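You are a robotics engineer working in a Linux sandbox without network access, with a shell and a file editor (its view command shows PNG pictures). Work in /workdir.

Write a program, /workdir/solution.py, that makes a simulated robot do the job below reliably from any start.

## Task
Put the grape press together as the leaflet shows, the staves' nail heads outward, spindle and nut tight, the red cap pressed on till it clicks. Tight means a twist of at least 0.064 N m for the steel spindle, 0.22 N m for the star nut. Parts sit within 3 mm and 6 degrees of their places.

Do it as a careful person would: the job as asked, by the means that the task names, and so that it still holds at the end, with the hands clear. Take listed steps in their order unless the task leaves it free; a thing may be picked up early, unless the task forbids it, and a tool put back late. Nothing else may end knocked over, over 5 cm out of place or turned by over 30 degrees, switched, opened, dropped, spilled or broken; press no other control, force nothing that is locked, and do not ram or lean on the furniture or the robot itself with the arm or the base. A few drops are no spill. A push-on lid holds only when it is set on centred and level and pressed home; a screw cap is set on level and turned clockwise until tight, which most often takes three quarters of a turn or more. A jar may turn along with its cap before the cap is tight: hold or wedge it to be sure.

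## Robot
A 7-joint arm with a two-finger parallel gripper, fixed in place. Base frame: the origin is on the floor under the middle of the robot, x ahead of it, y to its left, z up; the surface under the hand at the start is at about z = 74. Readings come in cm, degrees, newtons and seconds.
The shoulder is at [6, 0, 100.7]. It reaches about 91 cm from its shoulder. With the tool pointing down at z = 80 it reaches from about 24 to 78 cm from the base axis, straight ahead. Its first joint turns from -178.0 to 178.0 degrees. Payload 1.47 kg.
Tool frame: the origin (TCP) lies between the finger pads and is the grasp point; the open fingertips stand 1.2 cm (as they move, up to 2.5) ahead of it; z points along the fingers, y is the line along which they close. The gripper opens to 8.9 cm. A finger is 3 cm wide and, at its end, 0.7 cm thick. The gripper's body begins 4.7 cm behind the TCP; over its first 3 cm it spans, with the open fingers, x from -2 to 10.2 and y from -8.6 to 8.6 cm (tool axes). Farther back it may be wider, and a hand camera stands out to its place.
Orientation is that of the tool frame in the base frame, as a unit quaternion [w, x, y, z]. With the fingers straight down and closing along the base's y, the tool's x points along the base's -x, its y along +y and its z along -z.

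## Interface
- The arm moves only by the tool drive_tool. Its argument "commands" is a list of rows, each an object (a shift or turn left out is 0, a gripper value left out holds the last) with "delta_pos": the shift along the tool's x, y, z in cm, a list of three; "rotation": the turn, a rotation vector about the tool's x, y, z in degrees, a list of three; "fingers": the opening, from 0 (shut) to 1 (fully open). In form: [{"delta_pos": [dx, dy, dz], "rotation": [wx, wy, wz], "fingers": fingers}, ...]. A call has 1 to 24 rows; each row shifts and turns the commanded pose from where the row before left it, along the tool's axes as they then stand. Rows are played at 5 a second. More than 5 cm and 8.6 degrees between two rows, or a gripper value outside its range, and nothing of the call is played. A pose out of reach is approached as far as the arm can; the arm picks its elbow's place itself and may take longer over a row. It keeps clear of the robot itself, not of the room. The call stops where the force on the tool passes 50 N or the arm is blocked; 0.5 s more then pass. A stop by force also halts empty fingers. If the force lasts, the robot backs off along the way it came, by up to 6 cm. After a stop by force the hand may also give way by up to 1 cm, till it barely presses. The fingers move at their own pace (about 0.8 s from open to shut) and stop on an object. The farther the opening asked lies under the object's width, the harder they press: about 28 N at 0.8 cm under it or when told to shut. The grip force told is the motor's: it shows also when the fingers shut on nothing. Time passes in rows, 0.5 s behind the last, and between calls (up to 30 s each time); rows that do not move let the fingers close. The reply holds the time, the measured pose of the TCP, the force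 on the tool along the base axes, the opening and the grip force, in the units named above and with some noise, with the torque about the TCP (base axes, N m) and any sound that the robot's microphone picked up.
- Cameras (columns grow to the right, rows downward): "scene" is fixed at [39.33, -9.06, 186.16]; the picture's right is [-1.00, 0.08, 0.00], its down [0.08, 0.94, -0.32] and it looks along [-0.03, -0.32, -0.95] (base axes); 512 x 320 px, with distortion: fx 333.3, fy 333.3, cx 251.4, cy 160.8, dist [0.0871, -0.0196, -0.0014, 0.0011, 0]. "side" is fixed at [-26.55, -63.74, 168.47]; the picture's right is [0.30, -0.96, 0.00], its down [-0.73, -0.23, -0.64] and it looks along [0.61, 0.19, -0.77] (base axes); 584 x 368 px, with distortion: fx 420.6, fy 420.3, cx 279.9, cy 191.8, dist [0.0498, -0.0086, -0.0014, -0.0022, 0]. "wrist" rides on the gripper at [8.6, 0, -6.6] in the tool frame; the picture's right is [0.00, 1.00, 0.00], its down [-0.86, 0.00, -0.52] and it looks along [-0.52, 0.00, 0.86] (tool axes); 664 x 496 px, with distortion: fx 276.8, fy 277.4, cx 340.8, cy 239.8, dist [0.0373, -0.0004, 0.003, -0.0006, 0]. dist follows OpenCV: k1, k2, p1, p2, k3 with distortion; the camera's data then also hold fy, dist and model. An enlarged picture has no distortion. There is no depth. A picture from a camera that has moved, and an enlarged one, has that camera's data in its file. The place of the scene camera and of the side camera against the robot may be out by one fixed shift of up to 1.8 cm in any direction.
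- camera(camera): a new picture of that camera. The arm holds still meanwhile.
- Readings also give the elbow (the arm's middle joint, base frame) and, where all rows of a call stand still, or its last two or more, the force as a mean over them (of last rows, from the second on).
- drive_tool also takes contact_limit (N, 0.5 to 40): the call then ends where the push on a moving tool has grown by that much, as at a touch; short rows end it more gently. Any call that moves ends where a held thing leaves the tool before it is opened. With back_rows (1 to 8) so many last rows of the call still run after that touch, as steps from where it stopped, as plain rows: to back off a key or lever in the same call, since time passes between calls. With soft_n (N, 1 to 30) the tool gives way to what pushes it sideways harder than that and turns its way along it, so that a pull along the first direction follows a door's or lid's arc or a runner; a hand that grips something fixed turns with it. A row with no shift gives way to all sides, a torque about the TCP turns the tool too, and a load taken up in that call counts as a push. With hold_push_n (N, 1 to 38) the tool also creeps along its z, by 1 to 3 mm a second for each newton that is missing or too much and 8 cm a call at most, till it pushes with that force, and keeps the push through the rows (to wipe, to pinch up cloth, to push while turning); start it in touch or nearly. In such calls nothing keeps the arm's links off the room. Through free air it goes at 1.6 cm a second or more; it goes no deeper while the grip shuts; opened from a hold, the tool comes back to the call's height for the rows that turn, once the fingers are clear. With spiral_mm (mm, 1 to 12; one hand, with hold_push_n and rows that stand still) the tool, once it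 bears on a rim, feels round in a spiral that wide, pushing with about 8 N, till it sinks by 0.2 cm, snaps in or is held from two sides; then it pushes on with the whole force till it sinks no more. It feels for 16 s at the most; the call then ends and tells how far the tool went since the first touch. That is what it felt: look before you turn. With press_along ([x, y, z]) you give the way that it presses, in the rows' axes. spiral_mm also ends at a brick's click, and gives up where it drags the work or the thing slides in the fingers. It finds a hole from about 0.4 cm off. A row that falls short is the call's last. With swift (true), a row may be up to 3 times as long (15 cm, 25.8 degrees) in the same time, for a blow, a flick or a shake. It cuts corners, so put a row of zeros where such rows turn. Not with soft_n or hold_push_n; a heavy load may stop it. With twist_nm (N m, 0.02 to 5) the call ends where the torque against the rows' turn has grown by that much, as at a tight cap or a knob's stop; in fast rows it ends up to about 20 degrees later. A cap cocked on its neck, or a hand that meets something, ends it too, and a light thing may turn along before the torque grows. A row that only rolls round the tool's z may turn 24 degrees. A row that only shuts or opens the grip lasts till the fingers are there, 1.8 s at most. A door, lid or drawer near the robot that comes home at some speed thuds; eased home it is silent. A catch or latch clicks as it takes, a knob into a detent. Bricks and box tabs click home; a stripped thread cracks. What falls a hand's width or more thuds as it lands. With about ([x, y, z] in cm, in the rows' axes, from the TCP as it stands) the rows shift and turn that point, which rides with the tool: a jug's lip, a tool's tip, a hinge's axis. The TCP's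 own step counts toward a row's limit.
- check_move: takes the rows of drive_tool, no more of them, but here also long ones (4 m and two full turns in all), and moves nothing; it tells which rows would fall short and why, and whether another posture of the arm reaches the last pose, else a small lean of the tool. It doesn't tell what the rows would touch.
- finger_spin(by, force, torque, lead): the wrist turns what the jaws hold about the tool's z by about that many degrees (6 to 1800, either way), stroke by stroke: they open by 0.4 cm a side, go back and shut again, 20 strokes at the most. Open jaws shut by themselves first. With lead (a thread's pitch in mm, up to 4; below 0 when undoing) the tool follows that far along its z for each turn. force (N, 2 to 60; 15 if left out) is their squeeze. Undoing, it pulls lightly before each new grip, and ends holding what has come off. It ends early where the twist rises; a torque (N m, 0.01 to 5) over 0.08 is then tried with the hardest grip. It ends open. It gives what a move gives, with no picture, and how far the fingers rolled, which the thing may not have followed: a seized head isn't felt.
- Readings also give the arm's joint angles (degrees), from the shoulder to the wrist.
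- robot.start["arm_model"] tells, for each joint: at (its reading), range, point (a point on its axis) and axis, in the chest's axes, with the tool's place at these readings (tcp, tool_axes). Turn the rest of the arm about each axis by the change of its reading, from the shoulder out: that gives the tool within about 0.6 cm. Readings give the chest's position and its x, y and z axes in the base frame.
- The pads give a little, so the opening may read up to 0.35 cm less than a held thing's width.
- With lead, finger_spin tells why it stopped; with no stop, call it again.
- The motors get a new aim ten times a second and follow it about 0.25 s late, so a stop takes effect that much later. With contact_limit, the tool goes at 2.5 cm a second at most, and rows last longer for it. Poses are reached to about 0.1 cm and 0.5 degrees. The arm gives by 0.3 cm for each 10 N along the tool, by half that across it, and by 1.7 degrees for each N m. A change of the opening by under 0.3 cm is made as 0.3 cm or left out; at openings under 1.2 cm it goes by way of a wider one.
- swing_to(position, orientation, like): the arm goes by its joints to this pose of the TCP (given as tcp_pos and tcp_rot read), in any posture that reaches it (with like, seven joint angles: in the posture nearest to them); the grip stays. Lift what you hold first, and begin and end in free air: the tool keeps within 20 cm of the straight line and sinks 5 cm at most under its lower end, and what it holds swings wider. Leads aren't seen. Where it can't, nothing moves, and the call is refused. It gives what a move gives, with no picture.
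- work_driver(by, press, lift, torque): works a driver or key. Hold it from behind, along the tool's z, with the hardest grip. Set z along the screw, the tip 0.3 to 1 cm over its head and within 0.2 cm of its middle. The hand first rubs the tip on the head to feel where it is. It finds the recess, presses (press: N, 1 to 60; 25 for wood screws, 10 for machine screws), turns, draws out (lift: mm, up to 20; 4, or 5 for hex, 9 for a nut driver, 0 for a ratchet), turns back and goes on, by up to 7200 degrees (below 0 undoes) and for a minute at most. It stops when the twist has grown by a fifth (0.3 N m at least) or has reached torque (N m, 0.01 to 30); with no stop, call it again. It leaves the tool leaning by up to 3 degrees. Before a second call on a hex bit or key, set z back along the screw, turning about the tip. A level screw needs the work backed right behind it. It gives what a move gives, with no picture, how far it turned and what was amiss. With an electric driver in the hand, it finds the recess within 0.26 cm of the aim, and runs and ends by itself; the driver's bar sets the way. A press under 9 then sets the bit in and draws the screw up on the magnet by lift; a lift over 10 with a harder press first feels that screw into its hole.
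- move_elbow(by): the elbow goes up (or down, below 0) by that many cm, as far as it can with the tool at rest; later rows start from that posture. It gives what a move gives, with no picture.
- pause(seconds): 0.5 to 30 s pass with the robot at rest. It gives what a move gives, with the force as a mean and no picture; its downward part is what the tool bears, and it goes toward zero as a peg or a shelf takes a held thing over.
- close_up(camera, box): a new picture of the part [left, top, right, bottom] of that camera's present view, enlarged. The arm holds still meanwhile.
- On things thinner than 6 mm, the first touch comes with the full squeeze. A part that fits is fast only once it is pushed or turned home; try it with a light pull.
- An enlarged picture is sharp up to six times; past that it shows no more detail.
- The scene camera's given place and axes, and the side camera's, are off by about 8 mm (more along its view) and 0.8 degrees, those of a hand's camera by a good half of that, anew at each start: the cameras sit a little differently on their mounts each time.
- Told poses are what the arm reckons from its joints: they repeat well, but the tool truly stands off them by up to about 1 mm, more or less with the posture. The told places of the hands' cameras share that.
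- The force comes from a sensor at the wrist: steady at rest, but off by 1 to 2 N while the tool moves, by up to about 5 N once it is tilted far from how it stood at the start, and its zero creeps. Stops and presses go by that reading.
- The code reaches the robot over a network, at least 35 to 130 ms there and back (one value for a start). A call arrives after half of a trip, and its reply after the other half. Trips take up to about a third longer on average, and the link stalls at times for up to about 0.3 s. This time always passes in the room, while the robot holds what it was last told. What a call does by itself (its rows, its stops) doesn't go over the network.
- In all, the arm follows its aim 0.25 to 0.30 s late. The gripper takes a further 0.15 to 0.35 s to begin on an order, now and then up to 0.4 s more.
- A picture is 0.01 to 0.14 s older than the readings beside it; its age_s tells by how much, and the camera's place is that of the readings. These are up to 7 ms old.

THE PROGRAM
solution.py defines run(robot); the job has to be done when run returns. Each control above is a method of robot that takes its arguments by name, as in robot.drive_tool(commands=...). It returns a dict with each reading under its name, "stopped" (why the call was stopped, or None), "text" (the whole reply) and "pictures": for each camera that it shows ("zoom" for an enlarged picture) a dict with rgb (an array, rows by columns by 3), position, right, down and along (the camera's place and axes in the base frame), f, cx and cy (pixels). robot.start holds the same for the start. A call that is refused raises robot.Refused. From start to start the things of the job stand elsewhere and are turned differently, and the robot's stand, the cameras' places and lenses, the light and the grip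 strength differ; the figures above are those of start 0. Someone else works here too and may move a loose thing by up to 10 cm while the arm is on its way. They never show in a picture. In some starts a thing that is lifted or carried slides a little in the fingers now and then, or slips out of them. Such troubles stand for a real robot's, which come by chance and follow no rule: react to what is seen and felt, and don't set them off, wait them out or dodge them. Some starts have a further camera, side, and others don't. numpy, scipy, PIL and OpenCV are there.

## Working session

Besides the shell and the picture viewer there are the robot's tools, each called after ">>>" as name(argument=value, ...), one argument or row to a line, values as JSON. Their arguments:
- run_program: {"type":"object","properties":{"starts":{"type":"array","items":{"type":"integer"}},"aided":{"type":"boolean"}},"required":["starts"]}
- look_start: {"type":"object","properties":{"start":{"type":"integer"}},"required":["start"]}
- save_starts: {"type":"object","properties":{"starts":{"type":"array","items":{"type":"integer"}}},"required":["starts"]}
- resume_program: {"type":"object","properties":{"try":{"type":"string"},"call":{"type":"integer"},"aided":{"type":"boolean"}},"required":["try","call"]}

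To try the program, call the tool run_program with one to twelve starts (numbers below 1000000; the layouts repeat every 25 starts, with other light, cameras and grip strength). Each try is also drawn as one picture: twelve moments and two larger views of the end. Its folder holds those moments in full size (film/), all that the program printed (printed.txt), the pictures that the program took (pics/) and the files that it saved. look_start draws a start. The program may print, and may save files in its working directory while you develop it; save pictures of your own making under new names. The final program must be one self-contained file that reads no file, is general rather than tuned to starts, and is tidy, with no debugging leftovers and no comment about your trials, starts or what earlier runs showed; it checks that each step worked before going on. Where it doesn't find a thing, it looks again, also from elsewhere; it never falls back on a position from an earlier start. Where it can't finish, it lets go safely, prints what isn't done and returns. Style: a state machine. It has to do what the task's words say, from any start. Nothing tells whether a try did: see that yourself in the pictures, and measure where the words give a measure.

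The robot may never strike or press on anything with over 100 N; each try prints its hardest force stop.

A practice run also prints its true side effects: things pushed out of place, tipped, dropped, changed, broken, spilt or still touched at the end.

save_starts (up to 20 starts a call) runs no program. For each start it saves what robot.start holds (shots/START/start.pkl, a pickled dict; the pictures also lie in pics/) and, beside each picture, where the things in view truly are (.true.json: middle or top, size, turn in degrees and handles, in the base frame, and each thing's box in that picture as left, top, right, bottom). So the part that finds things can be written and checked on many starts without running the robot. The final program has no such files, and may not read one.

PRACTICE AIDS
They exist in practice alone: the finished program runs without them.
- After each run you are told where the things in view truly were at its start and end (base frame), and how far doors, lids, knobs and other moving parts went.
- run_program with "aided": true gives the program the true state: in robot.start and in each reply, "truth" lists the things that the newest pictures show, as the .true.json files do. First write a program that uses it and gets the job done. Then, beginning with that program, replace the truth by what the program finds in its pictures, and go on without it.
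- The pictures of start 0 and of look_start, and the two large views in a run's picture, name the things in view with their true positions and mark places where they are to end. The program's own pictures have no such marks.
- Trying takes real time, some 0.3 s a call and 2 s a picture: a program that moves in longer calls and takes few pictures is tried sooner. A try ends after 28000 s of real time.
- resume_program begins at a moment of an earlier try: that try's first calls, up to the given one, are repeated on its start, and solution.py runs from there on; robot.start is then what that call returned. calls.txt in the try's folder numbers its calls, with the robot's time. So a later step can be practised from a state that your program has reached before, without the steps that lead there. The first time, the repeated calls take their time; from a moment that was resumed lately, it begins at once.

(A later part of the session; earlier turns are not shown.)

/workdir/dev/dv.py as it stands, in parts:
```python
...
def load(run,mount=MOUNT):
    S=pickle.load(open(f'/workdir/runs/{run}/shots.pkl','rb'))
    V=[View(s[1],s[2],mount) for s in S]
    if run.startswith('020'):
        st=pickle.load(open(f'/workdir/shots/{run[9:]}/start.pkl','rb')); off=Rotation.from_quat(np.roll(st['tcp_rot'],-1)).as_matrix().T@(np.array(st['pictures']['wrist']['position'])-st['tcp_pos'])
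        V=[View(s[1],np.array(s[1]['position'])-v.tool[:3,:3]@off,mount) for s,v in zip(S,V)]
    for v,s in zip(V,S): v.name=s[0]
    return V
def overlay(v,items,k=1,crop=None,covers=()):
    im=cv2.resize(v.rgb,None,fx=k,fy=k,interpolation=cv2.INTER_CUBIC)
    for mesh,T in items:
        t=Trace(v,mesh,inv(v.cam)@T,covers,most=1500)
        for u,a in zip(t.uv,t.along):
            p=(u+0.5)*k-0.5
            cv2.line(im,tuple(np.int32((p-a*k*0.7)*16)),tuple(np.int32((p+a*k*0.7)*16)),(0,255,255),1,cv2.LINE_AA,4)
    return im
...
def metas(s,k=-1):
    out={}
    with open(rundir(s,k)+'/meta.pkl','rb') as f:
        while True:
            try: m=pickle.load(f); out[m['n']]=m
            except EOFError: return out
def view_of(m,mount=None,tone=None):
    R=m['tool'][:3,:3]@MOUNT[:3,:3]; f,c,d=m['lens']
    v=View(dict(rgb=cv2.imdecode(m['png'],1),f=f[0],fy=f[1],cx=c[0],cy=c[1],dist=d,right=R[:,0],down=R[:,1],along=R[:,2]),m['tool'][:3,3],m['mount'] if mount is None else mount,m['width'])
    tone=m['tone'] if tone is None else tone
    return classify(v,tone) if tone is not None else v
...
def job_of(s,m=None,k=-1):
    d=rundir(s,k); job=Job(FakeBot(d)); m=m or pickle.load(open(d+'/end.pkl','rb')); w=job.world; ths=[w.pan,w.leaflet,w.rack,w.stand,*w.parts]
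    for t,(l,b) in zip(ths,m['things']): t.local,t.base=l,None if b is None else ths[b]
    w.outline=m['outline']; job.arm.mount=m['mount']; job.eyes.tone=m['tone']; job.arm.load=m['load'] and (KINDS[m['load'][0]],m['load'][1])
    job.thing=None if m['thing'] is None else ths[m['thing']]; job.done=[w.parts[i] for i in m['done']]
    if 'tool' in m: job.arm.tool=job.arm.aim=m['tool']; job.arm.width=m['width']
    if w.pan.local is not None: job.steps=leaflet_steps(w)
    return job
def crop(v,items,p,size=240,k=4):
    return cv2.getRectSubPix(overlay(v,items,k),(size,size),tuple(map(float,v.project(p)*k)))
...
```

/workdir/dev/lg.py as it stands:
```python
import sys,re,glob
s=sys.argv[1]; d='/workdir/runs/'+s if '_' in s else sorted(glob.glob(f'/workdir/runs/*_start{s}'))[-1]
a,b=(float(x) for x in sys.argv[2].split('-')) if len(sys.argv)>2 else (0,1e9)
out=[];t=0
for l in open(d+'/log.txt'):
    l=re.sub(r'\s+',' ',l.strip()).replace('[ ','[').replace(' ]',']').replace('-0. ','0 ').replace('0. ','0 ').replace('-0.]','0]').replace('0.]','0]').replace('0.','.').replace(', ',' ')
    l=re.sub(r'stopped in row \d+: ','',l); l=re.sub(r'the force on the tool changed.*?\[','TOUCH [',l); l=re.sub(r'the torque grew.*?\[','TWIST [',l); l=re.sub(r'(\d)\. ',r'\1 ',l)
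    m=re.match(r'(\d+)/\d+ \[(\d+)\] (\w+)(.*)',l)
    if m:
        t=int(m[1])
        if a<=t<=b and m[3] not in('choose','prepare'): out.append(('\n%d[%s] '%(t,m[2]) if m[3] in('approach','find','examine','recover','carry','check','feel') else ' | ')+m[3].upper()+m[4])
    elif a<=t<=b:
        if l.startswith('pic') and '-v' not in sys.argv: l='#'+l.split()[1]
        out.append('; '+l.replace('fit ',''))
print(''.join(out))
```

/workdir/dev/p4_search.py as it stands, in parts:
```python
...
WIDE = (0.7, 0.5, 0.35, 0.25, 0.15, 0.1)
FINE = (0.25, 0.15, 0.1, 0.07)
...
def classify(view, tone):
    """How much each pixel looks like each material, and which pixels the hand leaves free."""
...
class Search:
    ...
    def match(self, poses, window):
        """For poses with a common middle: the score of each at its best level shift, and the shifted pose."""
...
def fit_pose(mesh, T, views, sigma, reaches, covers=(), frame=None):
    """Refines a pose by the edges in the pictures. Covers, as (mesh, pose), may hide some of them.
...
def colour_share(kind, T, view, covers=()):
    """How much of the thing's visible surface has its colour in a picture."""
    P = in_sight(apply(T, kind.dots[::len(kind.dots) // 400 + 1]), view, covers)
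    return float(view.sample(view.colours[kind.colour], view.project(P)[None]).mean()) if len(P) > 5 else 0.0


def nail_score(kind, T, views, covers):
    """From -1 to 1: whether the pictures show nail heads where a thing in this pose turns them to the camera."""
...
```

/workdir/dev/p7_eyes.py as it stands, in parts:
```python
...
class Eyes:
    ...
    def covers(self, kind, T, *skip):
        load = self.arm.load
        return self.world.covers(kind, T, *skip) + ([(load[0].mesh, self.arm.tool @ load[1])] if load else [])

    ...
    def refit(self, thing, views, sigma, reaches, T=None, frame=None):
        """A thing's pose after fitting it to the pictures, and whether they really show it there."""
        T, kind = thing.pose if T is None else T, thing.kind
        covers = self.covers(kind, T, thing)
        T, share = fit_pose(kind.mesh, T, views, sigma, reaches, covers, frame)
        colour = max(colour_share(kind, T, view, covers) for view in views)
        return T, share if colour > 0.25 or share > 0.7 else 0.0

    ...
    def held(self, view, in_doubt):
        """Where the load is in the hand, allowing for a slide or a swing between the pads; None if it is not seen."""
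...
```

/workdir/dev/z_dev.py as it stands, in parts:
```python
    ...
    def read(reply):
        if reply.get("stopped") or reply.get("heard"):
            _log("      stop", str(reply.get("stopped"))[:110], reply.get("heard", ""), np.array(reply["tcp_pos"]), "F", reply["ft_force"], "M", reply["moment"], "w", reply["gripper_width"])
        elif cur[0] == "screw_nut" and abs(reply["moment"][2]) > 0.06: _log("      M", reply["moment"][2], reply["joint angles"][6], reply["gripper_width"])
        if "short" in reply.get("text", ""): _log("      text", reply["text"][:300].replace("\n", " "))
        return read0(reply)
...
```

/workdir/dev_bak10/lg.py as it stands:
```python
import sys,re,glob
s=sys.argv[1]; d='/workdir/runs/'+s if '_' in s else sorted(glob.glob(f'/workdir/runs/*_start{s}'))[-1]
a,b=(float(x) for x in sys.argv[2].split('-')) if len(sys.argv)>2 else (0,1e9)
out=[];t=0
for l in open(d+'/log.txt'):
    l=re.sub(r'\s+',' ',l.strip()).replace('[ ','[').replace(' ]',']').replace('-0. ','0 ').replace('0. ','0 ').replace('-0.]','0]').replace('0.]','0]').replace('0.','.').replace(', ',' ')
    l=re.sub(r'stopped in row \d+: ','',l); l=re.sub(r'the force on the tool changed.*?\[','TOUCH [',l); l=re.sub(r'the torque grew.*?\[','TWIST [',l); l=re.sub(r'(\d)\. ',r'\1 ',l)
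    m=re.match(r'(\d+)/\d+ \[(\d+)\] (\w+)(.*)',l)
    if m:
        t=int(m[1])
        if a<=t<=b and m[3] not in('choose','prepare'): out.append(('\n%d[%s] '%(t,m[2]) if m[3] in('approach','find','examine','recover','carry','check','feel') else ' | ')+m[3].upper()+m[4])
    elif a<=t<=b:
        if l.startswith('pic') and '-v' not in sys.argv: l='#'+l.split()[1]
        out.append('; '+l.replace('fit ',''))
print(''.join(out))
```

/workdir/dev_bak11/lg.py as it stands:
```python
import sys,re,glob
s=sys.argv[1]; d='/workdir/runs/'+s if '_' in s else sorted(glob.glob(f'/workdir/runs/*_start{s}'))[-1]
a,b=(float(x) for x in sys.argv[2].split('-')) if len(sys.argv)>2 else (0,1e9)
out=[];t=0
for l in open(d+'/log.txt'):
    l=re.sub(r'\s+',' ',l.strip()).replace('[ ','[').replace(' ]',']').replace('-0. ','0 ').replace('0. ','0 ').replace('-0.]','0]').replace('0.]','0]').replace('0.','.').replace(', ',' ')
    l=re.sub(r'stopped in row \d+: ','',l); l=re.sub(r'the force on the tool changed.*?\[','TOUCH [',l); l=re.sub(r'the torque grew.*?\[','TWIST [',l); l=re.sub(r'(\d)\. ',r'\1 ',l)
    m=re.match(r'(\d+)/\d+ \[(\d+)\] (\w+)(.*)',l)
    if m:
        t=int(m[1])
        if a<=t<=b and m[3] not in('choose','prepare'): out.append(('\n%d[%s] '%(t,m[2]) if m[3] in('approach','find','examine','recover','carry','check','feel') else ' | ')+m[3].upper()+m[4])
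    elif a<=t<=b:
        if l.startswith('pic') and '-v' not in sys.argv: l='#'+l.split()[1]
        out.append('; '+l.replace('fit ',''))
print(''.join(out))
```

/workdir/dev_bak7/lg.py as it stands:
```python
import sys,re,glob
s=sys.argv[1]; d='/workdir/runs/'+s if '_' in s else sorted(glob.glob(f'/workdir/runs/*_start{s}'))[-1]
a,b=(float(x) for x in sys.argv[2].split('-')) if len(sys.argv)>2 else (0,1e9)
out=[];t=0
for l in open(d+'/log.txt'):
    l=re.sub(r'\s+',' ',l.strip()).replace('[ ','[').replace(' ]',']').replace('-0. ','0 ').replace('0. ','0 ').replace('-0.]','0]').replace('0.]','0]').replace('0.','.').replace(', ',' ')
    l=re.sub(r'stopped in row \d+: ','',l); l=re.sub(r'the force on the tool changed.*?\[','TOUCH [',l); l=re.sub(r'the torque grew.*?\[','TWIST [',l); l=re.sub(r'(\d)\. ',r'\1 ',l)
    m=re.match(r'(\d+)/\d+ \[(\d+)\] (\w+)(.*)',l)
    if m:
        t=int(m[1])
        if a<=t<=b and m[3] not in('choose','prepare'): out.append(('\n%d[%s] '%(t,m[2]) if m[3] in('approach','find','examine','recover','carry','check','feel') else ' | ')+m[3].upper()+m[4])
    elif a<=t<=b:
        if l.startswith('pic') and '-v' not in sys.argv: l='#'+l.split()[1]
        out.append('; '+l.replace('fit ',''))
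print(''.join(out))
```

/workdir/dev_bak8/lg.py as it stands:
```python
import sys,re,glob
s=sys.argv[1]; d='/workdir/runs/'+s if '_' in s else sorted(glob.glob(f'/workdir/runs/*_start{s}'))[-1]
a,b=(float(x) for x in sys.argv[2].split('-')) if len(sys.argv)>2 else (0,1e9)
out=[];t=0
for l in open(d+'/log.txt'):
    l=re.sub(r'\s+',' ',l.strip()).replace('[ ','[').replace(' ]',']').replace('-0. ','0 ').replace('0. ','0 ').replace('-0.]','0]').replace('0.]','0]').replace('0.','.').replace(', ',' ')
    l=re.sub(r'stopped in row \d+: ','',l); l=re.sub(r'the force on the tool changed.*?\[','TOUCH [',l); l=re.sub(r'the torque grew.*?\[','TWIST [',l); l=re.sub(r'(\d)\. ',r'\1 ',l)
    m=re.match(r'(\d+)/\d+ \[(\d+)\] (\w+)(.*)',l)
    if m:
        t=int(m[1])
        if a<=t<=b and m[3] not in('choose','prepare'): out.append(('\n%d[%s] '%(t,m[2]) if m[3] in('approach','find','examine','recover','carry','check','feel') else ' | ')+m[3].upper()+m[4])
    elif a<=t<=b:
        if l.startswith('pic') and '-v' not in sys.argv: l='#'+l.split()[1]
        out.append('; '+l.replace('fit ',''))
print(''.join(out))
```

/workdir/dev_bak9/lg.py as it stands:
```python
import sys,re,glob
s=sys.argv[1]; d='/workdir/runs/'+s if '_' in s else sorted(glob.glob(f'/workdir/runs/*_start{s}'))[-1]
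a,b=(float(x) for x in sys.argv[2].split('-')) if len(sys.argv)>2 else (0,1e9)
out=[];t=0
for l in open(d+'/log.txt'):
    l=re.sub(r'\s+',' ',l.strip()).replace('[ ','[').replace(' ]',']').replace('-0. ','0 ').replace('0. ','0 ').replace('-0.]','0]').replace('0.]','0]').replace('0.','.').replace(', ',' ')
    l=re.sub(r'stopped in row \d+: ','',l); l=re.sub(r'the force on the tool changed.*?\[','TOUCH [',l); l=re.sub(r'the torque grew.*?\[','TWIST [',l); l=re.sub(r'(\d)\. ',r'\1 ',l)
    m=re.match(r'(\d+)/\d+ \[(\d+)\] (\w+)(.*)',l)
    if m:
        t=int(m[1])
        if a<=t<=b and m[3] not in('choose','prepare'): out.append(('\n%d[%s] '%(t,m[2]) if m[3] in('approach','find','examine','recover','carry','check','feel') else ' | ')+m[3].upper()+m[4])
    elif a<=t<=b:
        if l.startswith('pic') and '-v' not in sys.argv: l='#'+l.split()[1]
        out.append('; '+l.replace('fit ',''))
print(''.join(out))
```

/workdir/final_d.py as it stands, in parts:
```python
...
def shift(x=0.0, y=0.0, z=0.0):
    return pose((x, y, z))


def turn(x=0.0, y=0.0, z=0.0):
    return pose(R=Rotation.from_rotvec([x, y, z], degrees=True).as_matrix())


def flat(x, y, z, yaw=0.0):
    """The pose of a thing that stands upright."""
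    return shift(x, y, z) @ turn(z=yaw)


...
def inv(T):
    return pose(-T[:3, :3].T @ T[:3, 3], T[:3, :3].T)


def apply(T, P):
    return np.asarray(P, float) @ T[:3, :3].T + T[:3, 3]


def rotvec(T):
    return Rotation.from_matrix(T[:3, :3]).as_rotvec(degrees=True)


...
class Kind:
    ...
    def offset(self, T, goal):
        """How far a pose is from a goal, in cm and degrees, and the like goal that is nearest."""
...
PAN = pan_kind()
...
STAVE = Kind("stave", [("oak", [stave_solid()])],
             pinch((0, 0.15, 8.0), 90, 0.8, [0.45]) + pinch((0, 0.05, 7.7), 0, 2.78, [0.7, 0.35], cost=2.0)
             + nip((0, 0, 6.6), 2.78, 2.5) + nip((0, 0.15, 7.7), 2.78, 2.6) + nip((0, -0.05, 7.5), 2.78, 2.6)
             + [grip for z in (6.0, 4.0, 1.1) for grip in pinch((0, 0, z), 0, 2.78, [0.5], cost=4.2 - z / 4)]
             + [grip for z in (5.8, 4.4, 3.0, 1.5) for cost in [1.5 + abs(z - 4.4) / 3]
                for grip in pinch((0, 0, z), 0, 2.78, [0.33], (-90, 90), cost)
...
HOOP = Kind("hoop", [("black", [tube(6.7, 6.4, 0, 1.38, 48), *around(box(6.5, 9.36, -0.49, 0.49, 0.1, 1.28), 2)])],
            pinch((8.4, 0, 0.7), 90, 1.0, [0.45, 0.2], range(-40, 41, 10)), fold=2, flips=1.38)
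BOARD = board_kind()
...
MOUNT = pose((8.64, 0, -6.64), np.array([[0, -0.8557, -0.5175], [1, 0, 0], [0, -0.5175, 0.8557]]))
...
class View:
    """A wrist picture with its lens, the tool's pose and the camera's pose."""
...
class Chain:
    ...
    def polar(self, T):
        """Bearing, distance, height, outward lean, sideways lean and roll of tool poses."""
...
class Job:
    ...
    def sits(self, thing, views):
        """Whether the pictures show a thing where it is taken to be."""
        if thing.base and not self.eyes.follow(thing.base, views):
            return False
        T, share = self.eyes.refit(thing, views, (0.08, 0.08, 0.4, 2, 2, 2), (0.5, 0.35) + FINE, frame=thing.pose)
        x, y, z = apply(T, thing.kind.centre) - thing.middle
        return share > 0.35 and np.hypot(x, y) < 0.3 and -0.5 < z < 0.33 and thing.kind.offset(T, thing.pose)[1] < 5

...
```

```bash
cd /workdir && python dev/lg.py 341 600-700; cat > solution.py <<'E'
def run(robot):
    print(robot.start["text"][:900])
    robot.camera(camera="wrist")
    robot.close_up(camera="wrist", box=[220, 100, 460, 340])
E
```

```text
 | GRASP
609[12] CARRY w 1.01 F [.6 .3 -2.4]; #50; hoop r.25 s.72 [-.07 -.03 .02] [0 0 .2]; pan+ r.25 s.65 [-.03 .02 -.01] [0 0 0] | LOWER | RELEASE [.04 .03 -.08] F [-.1 1.5 1.4]
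623[12] CHECK; #51; pan+ r.25 s.63 [0 0 -.01] [0 0 .1]; hoop r.50 s.85 [.02 -.03 -.09] [.1 .2 -.3] | NEXT_STEP
625[13] APPROACH pressing board w4.0 o5.6 take [-32 57 83 0 0 -49.] leave [4 61 91 0 0 3.] -> pan; #52; pressing board r.70 s.83 [-.04 -.09 0] [0 0 -.2] | GRASP
636[13] CARRY w 4.0 F [.6 .3 -.5]; #53; pressing board r.25 s.75 [-.08 .01 .05] [-.1 -.8 .1]; pan+ r.25 s.79 [0 0 0] [0 0 -.1] | LOWER | RELEASE [.08 .11 -.03] F [-.2 .4 3.4]
652[13] CHECK; #54; pan+ r.25 s.73 [0 -.03 0] [0 0 0]; pressing board r.50 s.95 [-.06 .02 -.22] [-.1 -.4 .1] | NEXT_STEP
654[14] APPROACH pressing board w4.0 o5.6 take [-34 72 83 7 -8 49.] leave [4 58 92 10 -1 3.] -> pan; #55; pressing board r.70 s.86 [-.01 -.03 0] [0 0 .1] | GRASP
665[14] CARRY w 4.0 F [.1 .4 -.8]; #56; pressing board r.25 s.80 [-.07 -.01 .06] [.1 .6 -.1]; pan+ r.25 s.69 [-.01 0 0] [0 0 -.1] | LOWER; stop TOUCH [64.32 4.36 91.52] F [.3 .6 .6] M [-.09 -.04 .02] w 4.0 | RELEASE [-.02 .02 -.05] F [.3 .6 .6]
681[14] CHECK; #57; pan+ r.25 s.72 [-.01 .01 0] [0 0 .1]; pressing board r.50 s.87 [.01 -.03 -.03] [.1 .1 -.1]; colour .39
```

>>> resume_program(
  try="050_start341",
  call=368,
)

```text
start 341: the program ran to its end; ended at 667 s after 2 calls; force stops 0; side effects: bp board0 is still touched; picture: runs/052_start341/film.png
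truly, at the start (base frame, cm): press pan middle [66.0, -0.5, 78.3], turned -89.0 degrees; oak stave middle [44.7, 27.8, 79.2], turned -87.0 degrees; oak stave middle [49.7, 28.1, 79.2], turned -87.0 degrees; oak stave middle [54.7, 28.4, 79.2], turned -87.0 degrees; oak stave middle [59.7, 28.7, 79.2], turned -87.0 degrees; oak stave middle [64.6, 29.0, 79.2], turned -87.0 degrees; oak stave middle [45.0, 22.8, 79.2], turned -87.0 degrees; oak stave middle [50.0, 23.1, 79.2], turned -87.0 degrees; oak stave middle [55.0, 23.4, 79.2], turned -87.0 degrees; oak stave middle [60.0, 23.7, 79.2], turned -87.0 degrees; oak stave middle [64.9, 24.0, 79.2], turned -87.0 degrees; drain grid middle [67.3, -23.0, 75.7], turned -174.0 degrees; iron hoop middle [43.3, 6.2, 74.7], turned -86.0 degrees; pressing board middle [54.9, -30.0, 78.0], turned -73.0 degrees; pressing board middle [65.8, -39.5, 78.0], turned 8.0 degrees; thrust plate middle [48.6, -9.4, 74.5], turned -108.0 degrees
truly, at the end (base frame, cm): press pan middle [66.0, -0.5, 78.3], turned -89.0 degrees; oak stave middle [70.4, 7.7, 85.4], turned 127.0 degrees; oak stave middle [67.5, 9.7, 85.4], turned 162.0 degrees; oak stave middle [64.1, 9.7, 85.4], turned -161.0 degrees; oak stave middle [61.4, 7.5, 85.4], turned -125.0 degrees; oak stave middle [60.5, 4.3, 85.4], turned -89.0 degrees; oak stave middle [71.6, 4.4, 85.4], turned 92.0 degrees; oak stave middle [70.6, 1.1, 85.4], turned 54.0 degrees; oak stave middle [67.8, -0.9, 85.4], turned 19.0 degrees; oak stave middle [64.3, -0.9, 85.4], turned -17.0 degrees; oak stave middle [61.6, 1.1, 85.4], turned -53.0 degrees; drain grid middle [66.0, 4.4, 82.7], turned -142.0 degrees; iron hoop middle [66.4, 4.6, 87.5], turned -88.0 degrees; pressing board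 middle [68.5, 4.4, 88.4], turned -89.0 degrees; pressing board middle [65.8, -39.5, 78.0], turned 8.0 degrees; thrust plate middle [48.6, -9.4, 74.5], turned -108.0 degrees
t: 666.7
tcp_pos: [67.36, 4.4, 93.13]
tcp_rot: [-0.002, 1.0, 0.01, 0.009]
ft_force: [-0.4, 0.5, -1.6]
moment: [-0.02, 0.09, 0.01]
gripper_width: 4.0
grip_force: 26.2
joint angles: [2.7, 29.2, 1.7, 83.4, -0.8, 66.4, 3.4]
elbow: [24.9, 1.12, 123.7]
joints allow a turn about the tool's z of: [180.0, -190.0]
chest position: [-0.0, -0.0, 100.69]
chest axes: [[1.0, 0.0, 0.0], [0.0, 1.0, 0.0], [0.0, 0.0, 1.0]]
stopped in row 8: the force on the tool changed by as much as was asked; the commanded pose now lies on the row's line, as far along as the tool got
```

```bash
cd /workdir && ls runs/052_start341/pics runs/052_start341/film; cat > dev/off.py <<'E'
"""Offline rebuild of views from a final-build run"""
from dv import *
def pic_of(f):
    j=json.load(open(f[:-3]+'json')); j['rgb']=cv2.imread(f)[...,::-1].copy(); return j
def views_of(run,nums,width=8.9,mount=MOUNT,tone=None):
    out=[]
    for n in nums:
        p=pic_of(glob.glob(f'/workdir/runs/{run}/pics/{n:03d}_wrist.png')[0])
        R=np.array([p['right'],p['down'],p['along']]).T@MOUNT[:3,:3].T
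        v=View(p,np.array(p['position'])-R@MOUNT[:3,3],mount,width)
        out.append(classify(v,tone) if tone is not None else v)
    return out
E
cat > dev/t79.py <<'E'
from off import *
ms=metas('051_start341'); m=ms[53]; job=job_of('051_start341',m); w=job.world
good=view_of(m)
print(good.tool[:3,3]); 
import json
v=views_of('050_start341',[407],4.0,m['mount'],m['tone'])[0]
print(v.tool[:3,3], w.chain.polar(v.tool))
pan=w.pan.pose
ims=[]
for vv in (good,v):
    T,s=fit_pose(PAN.mesh,pan,[vv],(0.5, 0.5, 0.03, 0.05, 0.05, 2),WIDE+FINE[-1:],[(BOARD.mesh,vv.tool@m['load'][1])],pan); print('pan',T[:3,3],s)
    start=vv.tool@m['load'][1]; job.arm.tool=vv.tool
    L=job.eyes.held(vv,False); B=vv.tool@L; print('board rel pan',(inv(T)@B)[:3,3],rotvec(inv(T)@B))
    H,s=fit_pose(HOOP.mesh,T@shift(z=14.2),[vv],(0.3,0.3,0.4,2,2,2),WIDE+FINE[-1:],[(BOARD.mesh,B)]); print('hoop',(inv(T)@H)[:3,3],rotvec(inv(T)@H),s)
    items=[(BOARD.mesh,B),(HOOP.mesh,T@shift(z=14.2))]+[(STAVE.mesh,T@turn(z=18+36*k)@flat(5.78,0,7.0,90)) for k in range(10)]
    im=overlay(vv,items,4)
    ims.append(im[160:1120,840:1800])
cv2.imwrite('/workdir/tmp/m.png',np.hstack(ims)[...,::-1])
E
cd dev && python t79.py
```

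```text
runs/052_start341/film:
00_0s.png
01_28s.png
02_51s.png
03_110s.png
04_140s.png
05_185s.png
06_231s.png
07_286s.png
08_360s.png
09_450s.png
10_565s.png
11_667s.png

runs/052_start341/pics:
413_wrist.json
413_wrist.png
414_zoom.json
414_zoom.png
[ 67.33    4.42  105.386]
[ 67.23    4.381 105.362] [  4.094  61.387 105.362  -0.018  -0.083   2.966]
pan [66.212  4.316 74.   ] 0.4230171073094868
board rel pan [-0.058 -0.433 22.587] [-0.684 -0.217 -0.256]
hoop [-0.15  -0.256 14.276] [-0.396 -0.248 -0.288] 0.6837209302325581
pan [65.913  4.259 74.004] 0.672926447574335
board rel pan [-0.082 -0.176 22.562] [ 0.442 -0.099  0.062]
hoop [-0.051 -0.063 14.254] [-0.598 -0.004 -0.045] 0.7268518518518519
```

View /workdir/tmp/m.png

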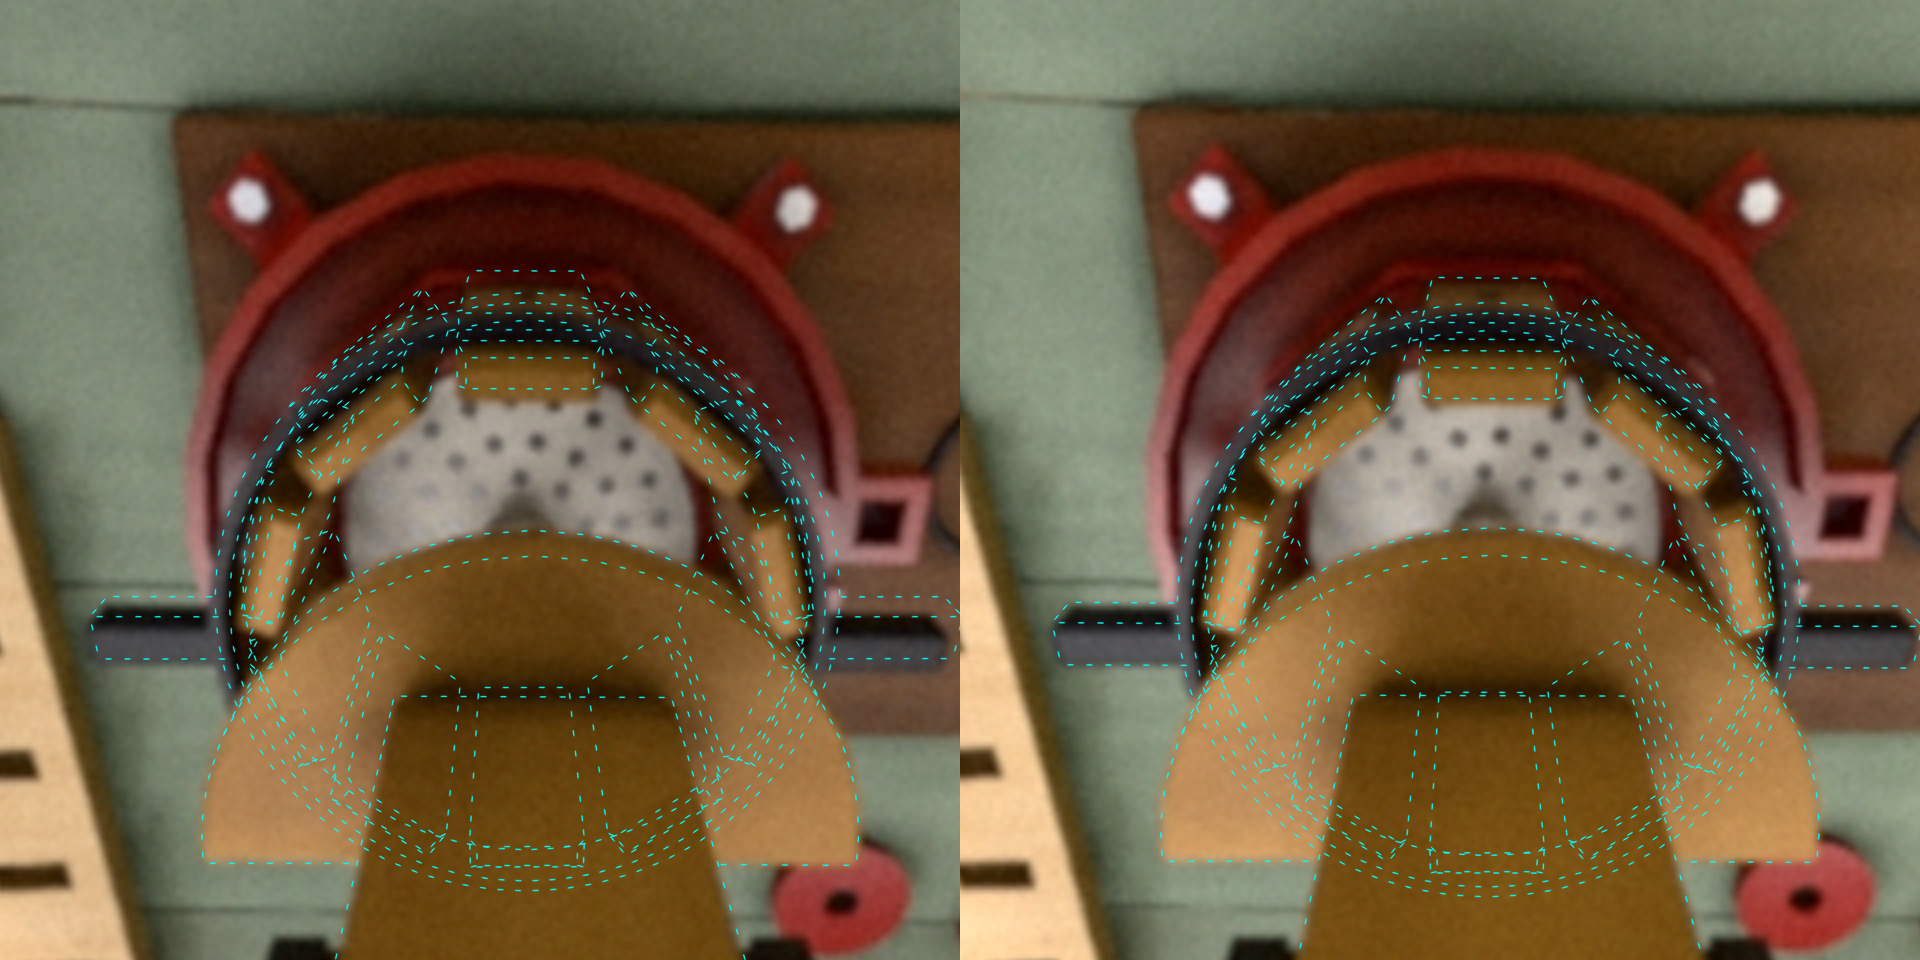

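```bash
cd /workdir/dev && sed -n 140,320p p4_search.py; grep -l SNAP *.py *.sh
```

```text
            visible = view.sample(free, uv) * view.inside(uv)
            evidence = [view.sample(view.colours[colour], uv) * visible for colour, _ in self.kind.skins]
            for k, T in enumerate(poses):
                covered = np.zeros((2 * half + 1,) * 2, np.uint8)
                for (_, mesh), plane in zip(self.kind.skins[::-1], evidence[::-1]):
                    rays = apply(T, mesh.V) - eye
                    P = eye + rays * (middle[2] - eye[2]) / np.minimum(rays[:, 2:], -1)
                    mask = fill((P - middle)[:, :2] * scale + half, mesh, apply(inv(T), eye), covered.shape) > covered
                    covered |= mask
                    ring = cv2.dilate(mask.astype(np.uint8), band) > covered
                    kernel = (mask / max(mask.sum(), 1) - ring / max(ring.sum(), 1)).astype(np.float32)
                    gain[k] += cv2.matchTemplate(plane, kernel, cv2.TM_CCORR)
                    seen[k] += cv2.matchTemplate(visible, np.maximum(kernel, 0), cv2.TM_CCORR)
        scores = gain / np.maximum(seen, 0.8 * len(self.kind.skins))
        found = []
        for T, score in zip(poses, scores):
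            row, col = np.unravel_index(score.argmax(), score.shape)
            found.append((float(score.max()), shift((col - slack) / scale, (row - slack) / scale) @ T))
        return found

    def around(self, place, rests, window):
        """The best ways of lying near a place on a level, best first, as (score, pose)."""
        found = []
        for rest in rests:
            spins = [0] if self.kind.round and tilt_of(rest) % 179 < 1 else range(0, 360, 12)
            tried = sorted(self.match([flat(*place, a) @ rest for a in spins], window), key=lambda f: -f[0])
            for _, T in tried[:1] + [f for f in tried if self.kind.offset(f[1], tried[0][1])[1] > 60][:1]:
                middle, angles = apply(T, self.kind.centre), (-8, -4, 0, 4, 8) if len(spins) > 1 else (0,)
                near = [shift(*middle) @ turn(z=a) @ shift(*-middle) @ T for a in angles]
                found.append(max(self.match(near, 0.15 * self.kind.radius + 0.3), key=lambda f: f[0]))
        return sorted(found, key=lambda f: -f[0])

    def spun(self, T):
        """The hoop's pose, turned about its axis until its handles match best; any other thing's pose as it is."""
        if self.kind is not HOOP:
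            return T
        return max(self.match([T @ turn(z=a) for a in range(0, 180, 2)], 0), key=lambda f: f[0])[1]

    def hull(self, place, half, cell, ground):
        """A block of cells about a place: near 1 where all pictures show the thing's colour, -1 under the ground."""
        corner, size = np.array([place[0] - half, place[1] - half, TABLE - 3 * cell]), int(2 * half / cell) + 1
        ground = ground[(np.abs(ground - place)[:, :2] < half).all(1)]
        heights = np.full((size, size), TABLE)
        np.maximum.at(heights, tuple(np.int32((ground - corner)[:, :2] / cell).T), ground[:, 2])
        heights = ndimage.grey_erosion(ndimage.grey_closing(heights, 3), 3).reshape(-1, 1)
        layers = int((heights.max() - TABLE + 2 * self.kind.radius) / cell) + 4
        P = corner + cell * (np.moveaxis(np.indices((size, size, layers)), 0, -1).reshape(size * size, layers, 3) + 0.5)
        evidence = []
        for view, free in self.best_views(place):
            uv = view.project(P)
            colour = cv2.dilate(view.colours[self.kind.colour], np.ones((3, 3), np.uint8))
            shown = colour * free + (0.5 + 0.3 * colour) * (1 - free)
            evidence.append(np.where(view.inside(uv), view.sample(shown, uv), 0.5))
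        cells = np.where(P[..., 2] < heights - 0.3, -1, np.mean(evidence, 0) ** 2)
        return np.pad(cells.reshape(size, size, layers), 1), corner - cell

    def anyhow(self, place, window, ground, count):
        """Different poses at any slant near a place that keep best within the hull, found by trial and improvement."""
        kind, random = self.kind, np.random.default_rng(0)
        cell = (kind.radius + window) / 36
        hull, corner = self.hull(place, kind.radius + window, cell, ground)
        dots = kind.dots[random.permutation(len(kind.dots))[:100]] - kind.centre

        def score(spins, middles):
            cells = np.int32((dots @ spins.inv().as_matrix() + middles[:, None] - corner) / cell)
            return hull[tuple(np.moveaxis(cells.clip(0, np.array(hull.shape) - 1), -1, 0))].mean(1)

        odds = np.maximum(hull, 0).ravel() ** 4 + 1e-12
        starts = np.unravel_index(random.choice(hull.size, 6000, p=odds / odds.sum()), hull.shape)
        spins = Rotation.from_quat(random.normal(size=(6000, 4)))
        middles = corner + cell * np.transpose(starts) - spins.apply(random.choice(dots, 6000))
        scores = score(spins, middles)
        for number, step in zip(np.geomspace(1200, 150, 120).astype(int), np.geomspace(0.3, 0.025, 120)):
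            best = np.argsort(-scores)[:number]
            spins, middles, scores = spins[best], middles[best], scores[best]
            turned = Rotation.from_rotvec(random.normal(0, step, (number, 3))) * spins
            shifted = middles + random.normal(0, 0.4 * step * kind.radius, (number, 3))
            tried = score(turned, shifted)
            better = tried > scores
            spins = Rotation.from_quat(np.where(better[:, None], turned.as_quat(), spins.as_quat()))
            middles[better], scores[better] = shifted[better], tried[better]
        poses = [pose(middle, spin) @ shift(*-kind.centre) for middle, spin in zip(middles, spins.as_matrix())]
        return leaders(kind, zip(scores, poses), count)


def leaders(kind, rated, count):
    """Of (merit, pose) pairs, the best poses that differ clearly from each other."""
    poses = []
    for _, T in sorted(rated, key=lambda f: -f[0]):
        if len(poses) < count and all(gap > 1.0 or angle > 20 for gap, angle, _ in (kind.offset(T, U) for U in poses)):
            poses.append(T)
    return poses


def fit_pose(mesh, T, views, sigma, reaches, covers=(), frame=None):
    """Refines a pose by the edges in the pictures. Covers, as (mesh, pose), may hide some of them.

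    Sigma is in the axes of `frame`, or in the base axes about the thing's middle.
    Returns the pose and the share of its edges that the pictures bear out.
    """
    frame = shift(*apply(T, mesh.centre())) if frame is None else frame
    local = inv(frame) @ T
    eyes = [inv(view.cam) for view in views]
    hiding = [[(other, eye @ U) for other, U in [(view.hand, view.tool), *covers]] for view, eye in zip(views, eyes)]
    x, shares = fit_edges(sigma, lambda y: [(view, mesh, eye @ frame @ nudge(y) @ local, hidden)
                                            for view, eye, hidden in zip(views, eyes, hiding)], reaches)
    return frame @ nudge(x) @ local, float(np.mean(sorted(shares)[len(shares) // 2:]))


def cross_share(mesh, T, view):
    """The share of a held thing's crosswise edges that a picture bears out. Only these move much as it slides."""
    eye = inv(view.cam)
    trace = Trace(view, mesh, eye @ T, [(view.hand, eye @ view.tool)]).search(FINE[-1])
    crosswise = trace.across[:, 1] ** 2
    return float(crosswise @ (trace.matching(eye @ T) * trace.weight) / max(crosswise.sum(), 5))


def in_sight(P, view, covers):
    """Those of the points that lie in a picture and are not hidden."""
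    P = P[view.inside(view.project(P))]
    for other, U in [(view.hand, view.tool), *covers]:
        P = P[~other.hides(apply(inv(U), view.cam[:3, 3]), apply(inv(U), P))]
    return P


def colour_share(kind, T, view, covers=()):
    """How much of the thing's visible surface has its colour in a picture."""
    P = in_sight(apply(T, kind.dots[::len(kind.dots) // 400 + 1]), view, covers)
    return float(view.sample(view.colours[kind.colour], view.project(P)[None]).mean()) if len(P) > 5 else 0.0


def nail_score(kind, T, views, covers):
    """From -1 to 1: whether the pictures show nail heads where a thing in this pose turns them to the camera."""
    scores = []
    for view in views if kind.nails else ():
        for p in in_sight(apply(T, kind.nails), view, covers):
            if unit(p - view.cam[:3, 3]) @ T[:3, 1] > 0.3:
                head, wood = (view.sample(view.soft, view.project(p + circle(r, 8) @ T[:3, (0, 2)].T)[None])[0]
                              for r in (0.1, 0.5))
                scores.append(2 * ramp(np.linalg.norm(np.median(head, 0) - np.median(wood, 0)), 12, 35) - 1)
    return sum(scores) / max(len(scores), 2)


def thread_score(kind, T, views, covers):
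    """From -1 to 1: whether the spindle is darker where this pose has its long thread than at its other end."""
    scores = []
    for view in views if kind is SPINDLE else ():
        ends = [in_sight(apply(T, [(0, 0, z) for z in np.arange(low, low + 3.5, 0.25)]), view, covers)
                for low in (1.5, 10.5)]
        if min(map(len, ends)) > 3 and abs(unit(ends[0][0] - view.cam[:3, 3]) @ T[:3, 2]) < 0.85:
            shank, thread = (view.sample(view.rgb, view.project(P)[None]).mean() + 1 for P in ends)
            scores.append(np.clip(4 * np.log(shank / thread), -1, 1))
    return sum(scores) / max(len(scores), 2)


def calibrate(views, pan):
    """The wrist camera's pose on the hand, and the pan's pose, from pictures of the pan."""
    sightings = []
    for view in views:
        start = Search(PAN, [view]).match([pan], 2.5)[0][1]
        ray = unit(apply(start, (0, 0, 7)) - view.cam[:3, 3])
        T, share = max((fit_pose(PAN.mesh, shift(*ray * d) @ start, [view], (1, 1, 1, 0.7, 0.7, 2), WIDE)
                        for d in (-1.4, -0.7, 0, 0.7, 1.4)), key=lambda f: f[1])
        if share > 0.62:
            sightings.append((view.tool, apply(inv(view.cam) @ T, MARKS)))

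    if len(sightings) < 4:
        return None

    def errors(x):
        marks = apply(pan @ flat(x[6], x[7], 0, x[8]), MARKS)
        gaps = [apply(tool @ MOUNT @ nudge(x), seen) - marks for tool, seen in sightings]
        return np.r_[np.ravel(gaps) / 0.08, x[:6] / 0.5]

    x = least_squares(errors, np.zeros(9), loss="soft_l1").x
    return MOUNT @ nudge(x), pan @ flat(x[6], x[7], 0, x[8])


z_dev.py
```

```bash
cd /workdir/dev && cat > t80.py <<'E'
from off import *
ms=metas('051_start345')
n=[n for n,m in ms.items() if m['state']=='check' and len(m['done'])==11][0]
m=ms[n]; job=job_of('051_start345',m); w=job.world; th=job.thing
print(n,th.kind.name,th.middle)
ims=[]
for nums in ((357,360),(364,),(367,370)):
    job=job_of('051_start345',m); w=job.world; th=job.thing
    vs=views_of('050_start345',nums,2.4,m['mount'],m['tone'])
    print(nums,job.sits(th,vs))
    T,share=job.eyes.refit(th,vs,(0.08, 0.08, 0.4, 2, 2, 2), (0.5, 0.35) + FINE, frame=th.pose)
    cov=job.eyes.covers(STAVE,T,th)
    print(share,apply(T,STAVE.centre)-th.middle,STAVE.offset(T,th.pose)[1],[round(colour_share(STAVE,T,v,cov),2) for v in vs],nail_score(STAVE,T,vs,cov))
    for v in vs: ims.append(crop(v,[(STAVE.mesh,T)],th.middle,600,4))
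ims.append(crop(view_of(m),[(STAVE.mesh,th.pose)],th.middle,600,4))
cv2.imwrite('/workdir/tmp/m.png',np.vstack([np.hstack(ims[:3]),np.hstack(ims[3:])])[...,::-1])
E
python t80.py
```

```text
44 stave [42.28  41.971 85.189]
(357, 360) True
0.4264705882352941 [ 0.018 -0.047  0.21 ] 0.600190238598099 [0.78, 0.49] 0.0
(364,) False
0.30434782608695654 [ 0.013 -0.046 -0.051] 0.5554518598114392 [0.54] 0.0
(367, 370) True
0.4264705882352941 [ 0.036 -0.021  0.161] 0.48297830905365846 [0.51, 0.77] 0.0
```

View /workdir/tmp/m.png

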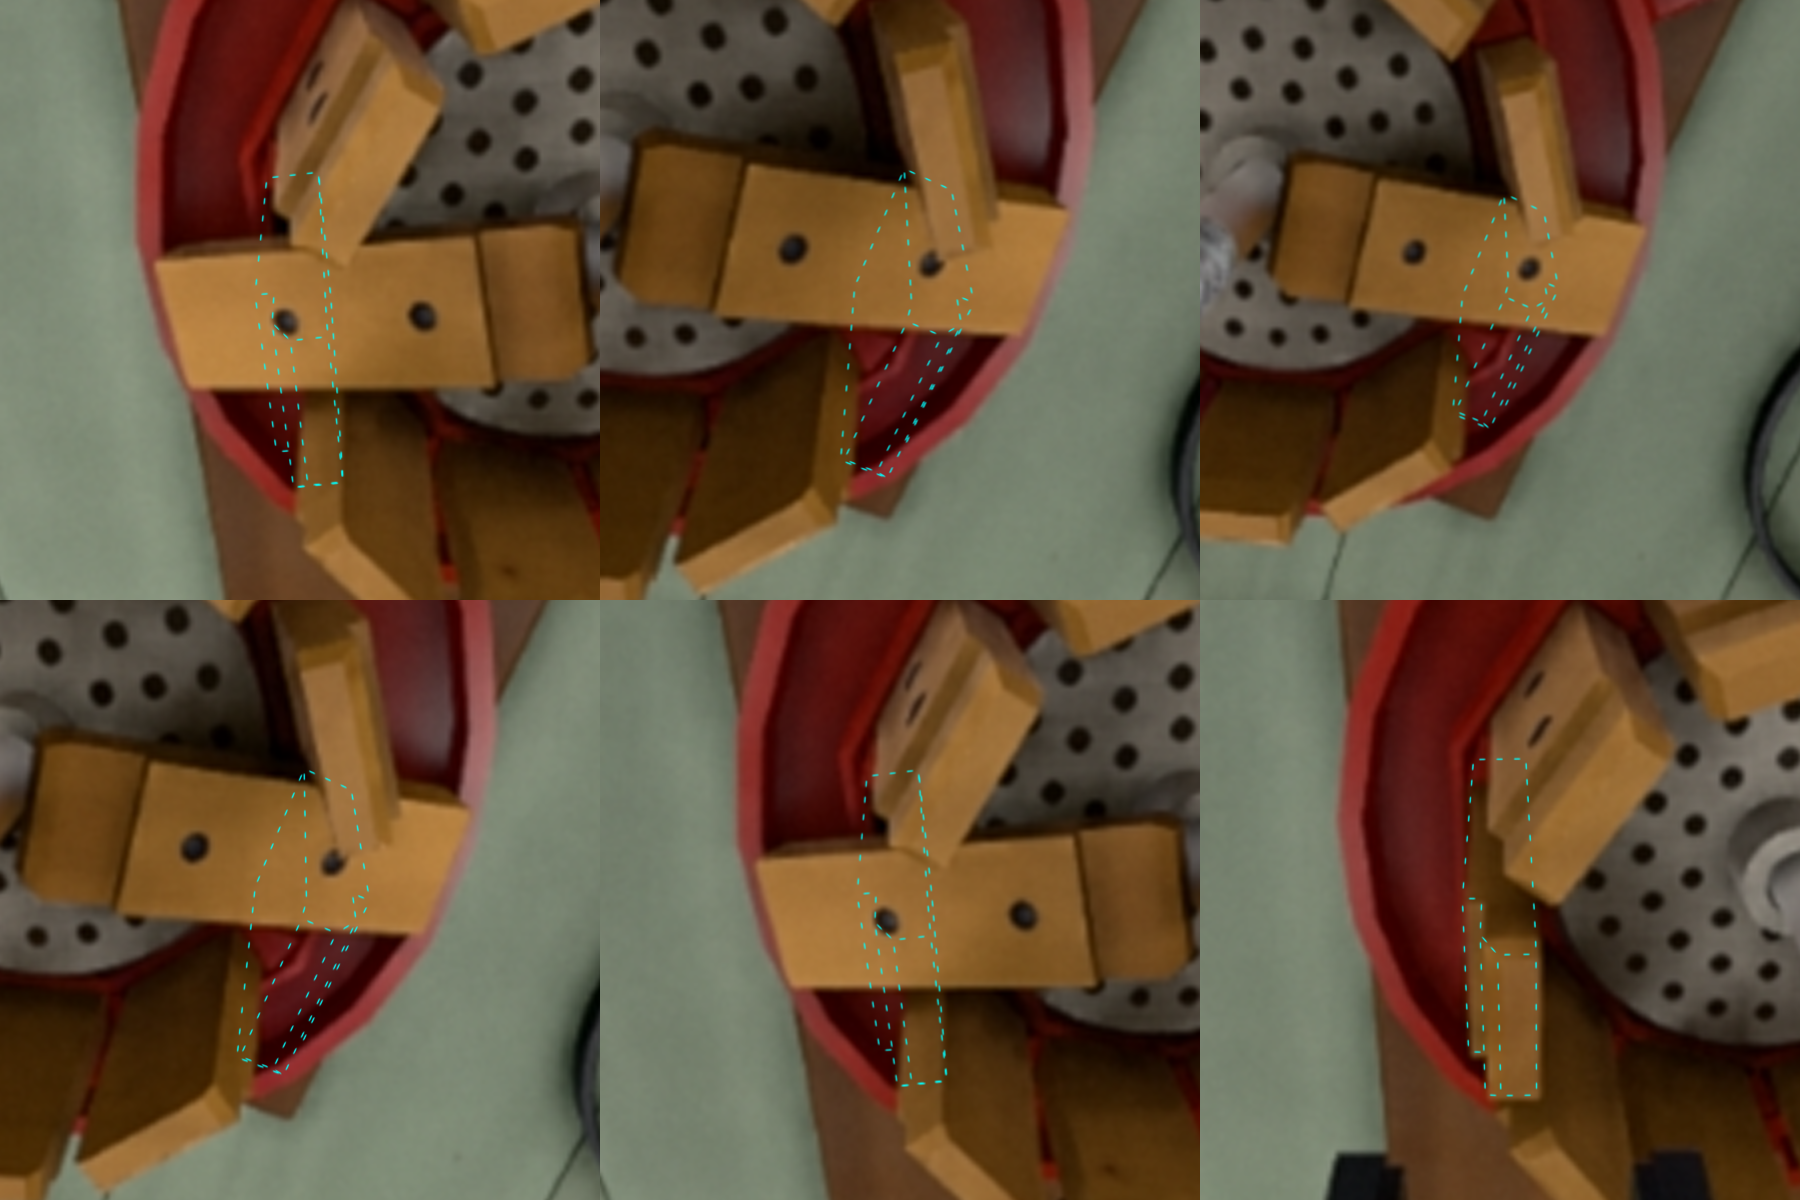

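```bash
cd /workdir/dev && nproc && ls /workdir/runs/*/meta.pkl | wc -l && ls -d /workdir/runs/*/meta.pkl | sed 's/.*runs\///; s/_start.*//' | uniq -c | tail -22 && python - <<'E'
import glob,re,collections,numpy as np
S=collections.defaultdict(list)
for f in sorted(glob.glob('/workdir/runs/0[345]*/log.txt')):
    L=open(f).read().split('\n'); st=None; cur=[]
    for l in L:
        m=re.match(r'\d+/\d+ \[(\d+)\] (\w+)',l)
        if m:
            if st in('check','review','trace_drop') and cur:
                ok = m[2]!='recover'
                if st=='review':
                    for k,s in cur: S[(st,k,True)].append((s,f))
                else: S[(st,cur[-1][0],len(cur),ok)].append((cur[-1][1],f))
            st=m[2]; cur=[]
        m=re.match(r'\s+fit (.*?) r0.50 s([\d.]+)',l)
        if m: cur.append((m[1],float(m[2])))
for k in sorted(S,key=str):
    a=np.array([s for s,_ in S[k]])
    print(k,len(a),np.percentile(a,[0,1,5,25,50,100]).round(2))
E
```

```text
2
150
      8 021
      3 022
     11 023
      6 024
      6 025
      6 026
      4 028
      6 029
      8 030
     12 031
     12 032
     12 033
      3 036
     10 037
     10 038
      4 039
     12 040
      1 044
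     12 045
      4 051
('check', 'cap', 1, True) 57 [0.74 0.75 0.78 0.82 0.86 0.96]
('check', 'cup', 1, True) 60 [0.83 0.84 0.86 0.88 0.88 1.  ]
('check', 'drain grid', 1, True) 81 [0.8  0.82 0.85 0.9  0.92 0.98]
('check', 'hoop', 1, True) 49 [0.79 0.8  0.84 0.88 0.92 0.97]
('check', 'pressing board', 1, True) 145 [0.63 0.65 0.72 0.84 0.9  0.99]
('check', 'spindle', 1, True) 84 [0.77 0.81 0.87 0.91 0.93 0.98]
('check', 'spout', 1, True) 51 [0.75 0.75 0.76 0.8  0.83 0.94]
('check', 'star nut', 1, True) 56 [0.65 0.67 0.68 0.72 0.77 0.9 ]
('check', 'stave', 1, True) 574 [0.67 0.73 0.78 0.84 0.88 1.  ]
('check', 'thrust plate', 1, True) 58 [0.57 0.59 0.75 0.83 0.87 0.92]
('review', 'cap', True) 57 [0.6  0.73 0.84 0.87 0.89 0.95]
('review', 'cup', True) 61 [0.77 0.79 0.86 0.89 0.92 0.98]
('review', 'hoop', True) 44 [0.69 0.7  0.74 0.82 0.84 0.91]
('review', 'spout', True) 51 [0.65 0.66 0.69 0.79 0.84 0.97]
('review', 'stave', True) 509 [0.56 0.66 0.73 0.79 0.84 0.97]
('trace_drop', 'cap', 1, True) 33 [0.   0.   0.   0.01 0.08 0.3 ]
('trace_drop', 'cap', 2, True) 1 [0.07 0.07 0.07 0.07 0.07 0.07]
('trace_drop', 'cup', 1, True) 10 [0.04 0.04 0.04 0.05 0.08 0.93]
('trace_drop', 'drain grid', 1, True) 11 [0.09 0.1  0.13 0.19 0.24 0.86]
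('trace_drop', 'hoop', 1, True) 13 [0.11 0.11 0.13 0.24 0.36 0.86]
('trace_drop', 'pressing board', 1, True) 62 [0.   0.01 0.02 0.07 0.14 0.97]
('trace_drop', 'pressing board', 2, True) 6 [0.09 0.09 0.1  0.14 0.21 0.28]
('trace_drop', 'spindle', 1, True) 5 [0.23 0.23 0.24 0.28 0.3  0.42]
('trace_drop', 'spout', 1, True) 15 [0.04 0.04 0.06 0.11 0.14 0.35]
('trace_drop', 'star nut', 1, True) 32 [0.01 0.01 0.02 0.07 0.11 0.4 ]
('trace_drop', 'star nut', 2, True) 1 [0.21 0.21 0.21 0.21 0.21 0.21]
('trace_drop', 'stave', 1, True) 36 [0.09 0.12 0.22 0.29 0.32 0.57]
('trace_drop', 'stave', 2, True) 1 [0.37 0.37 0.37 0.37 0.37 0.37]
('trace_drop', 'thrust plate', 1, True) 12 [0.01 0.01 0.02 0.08 0.2  0.7 ]
```

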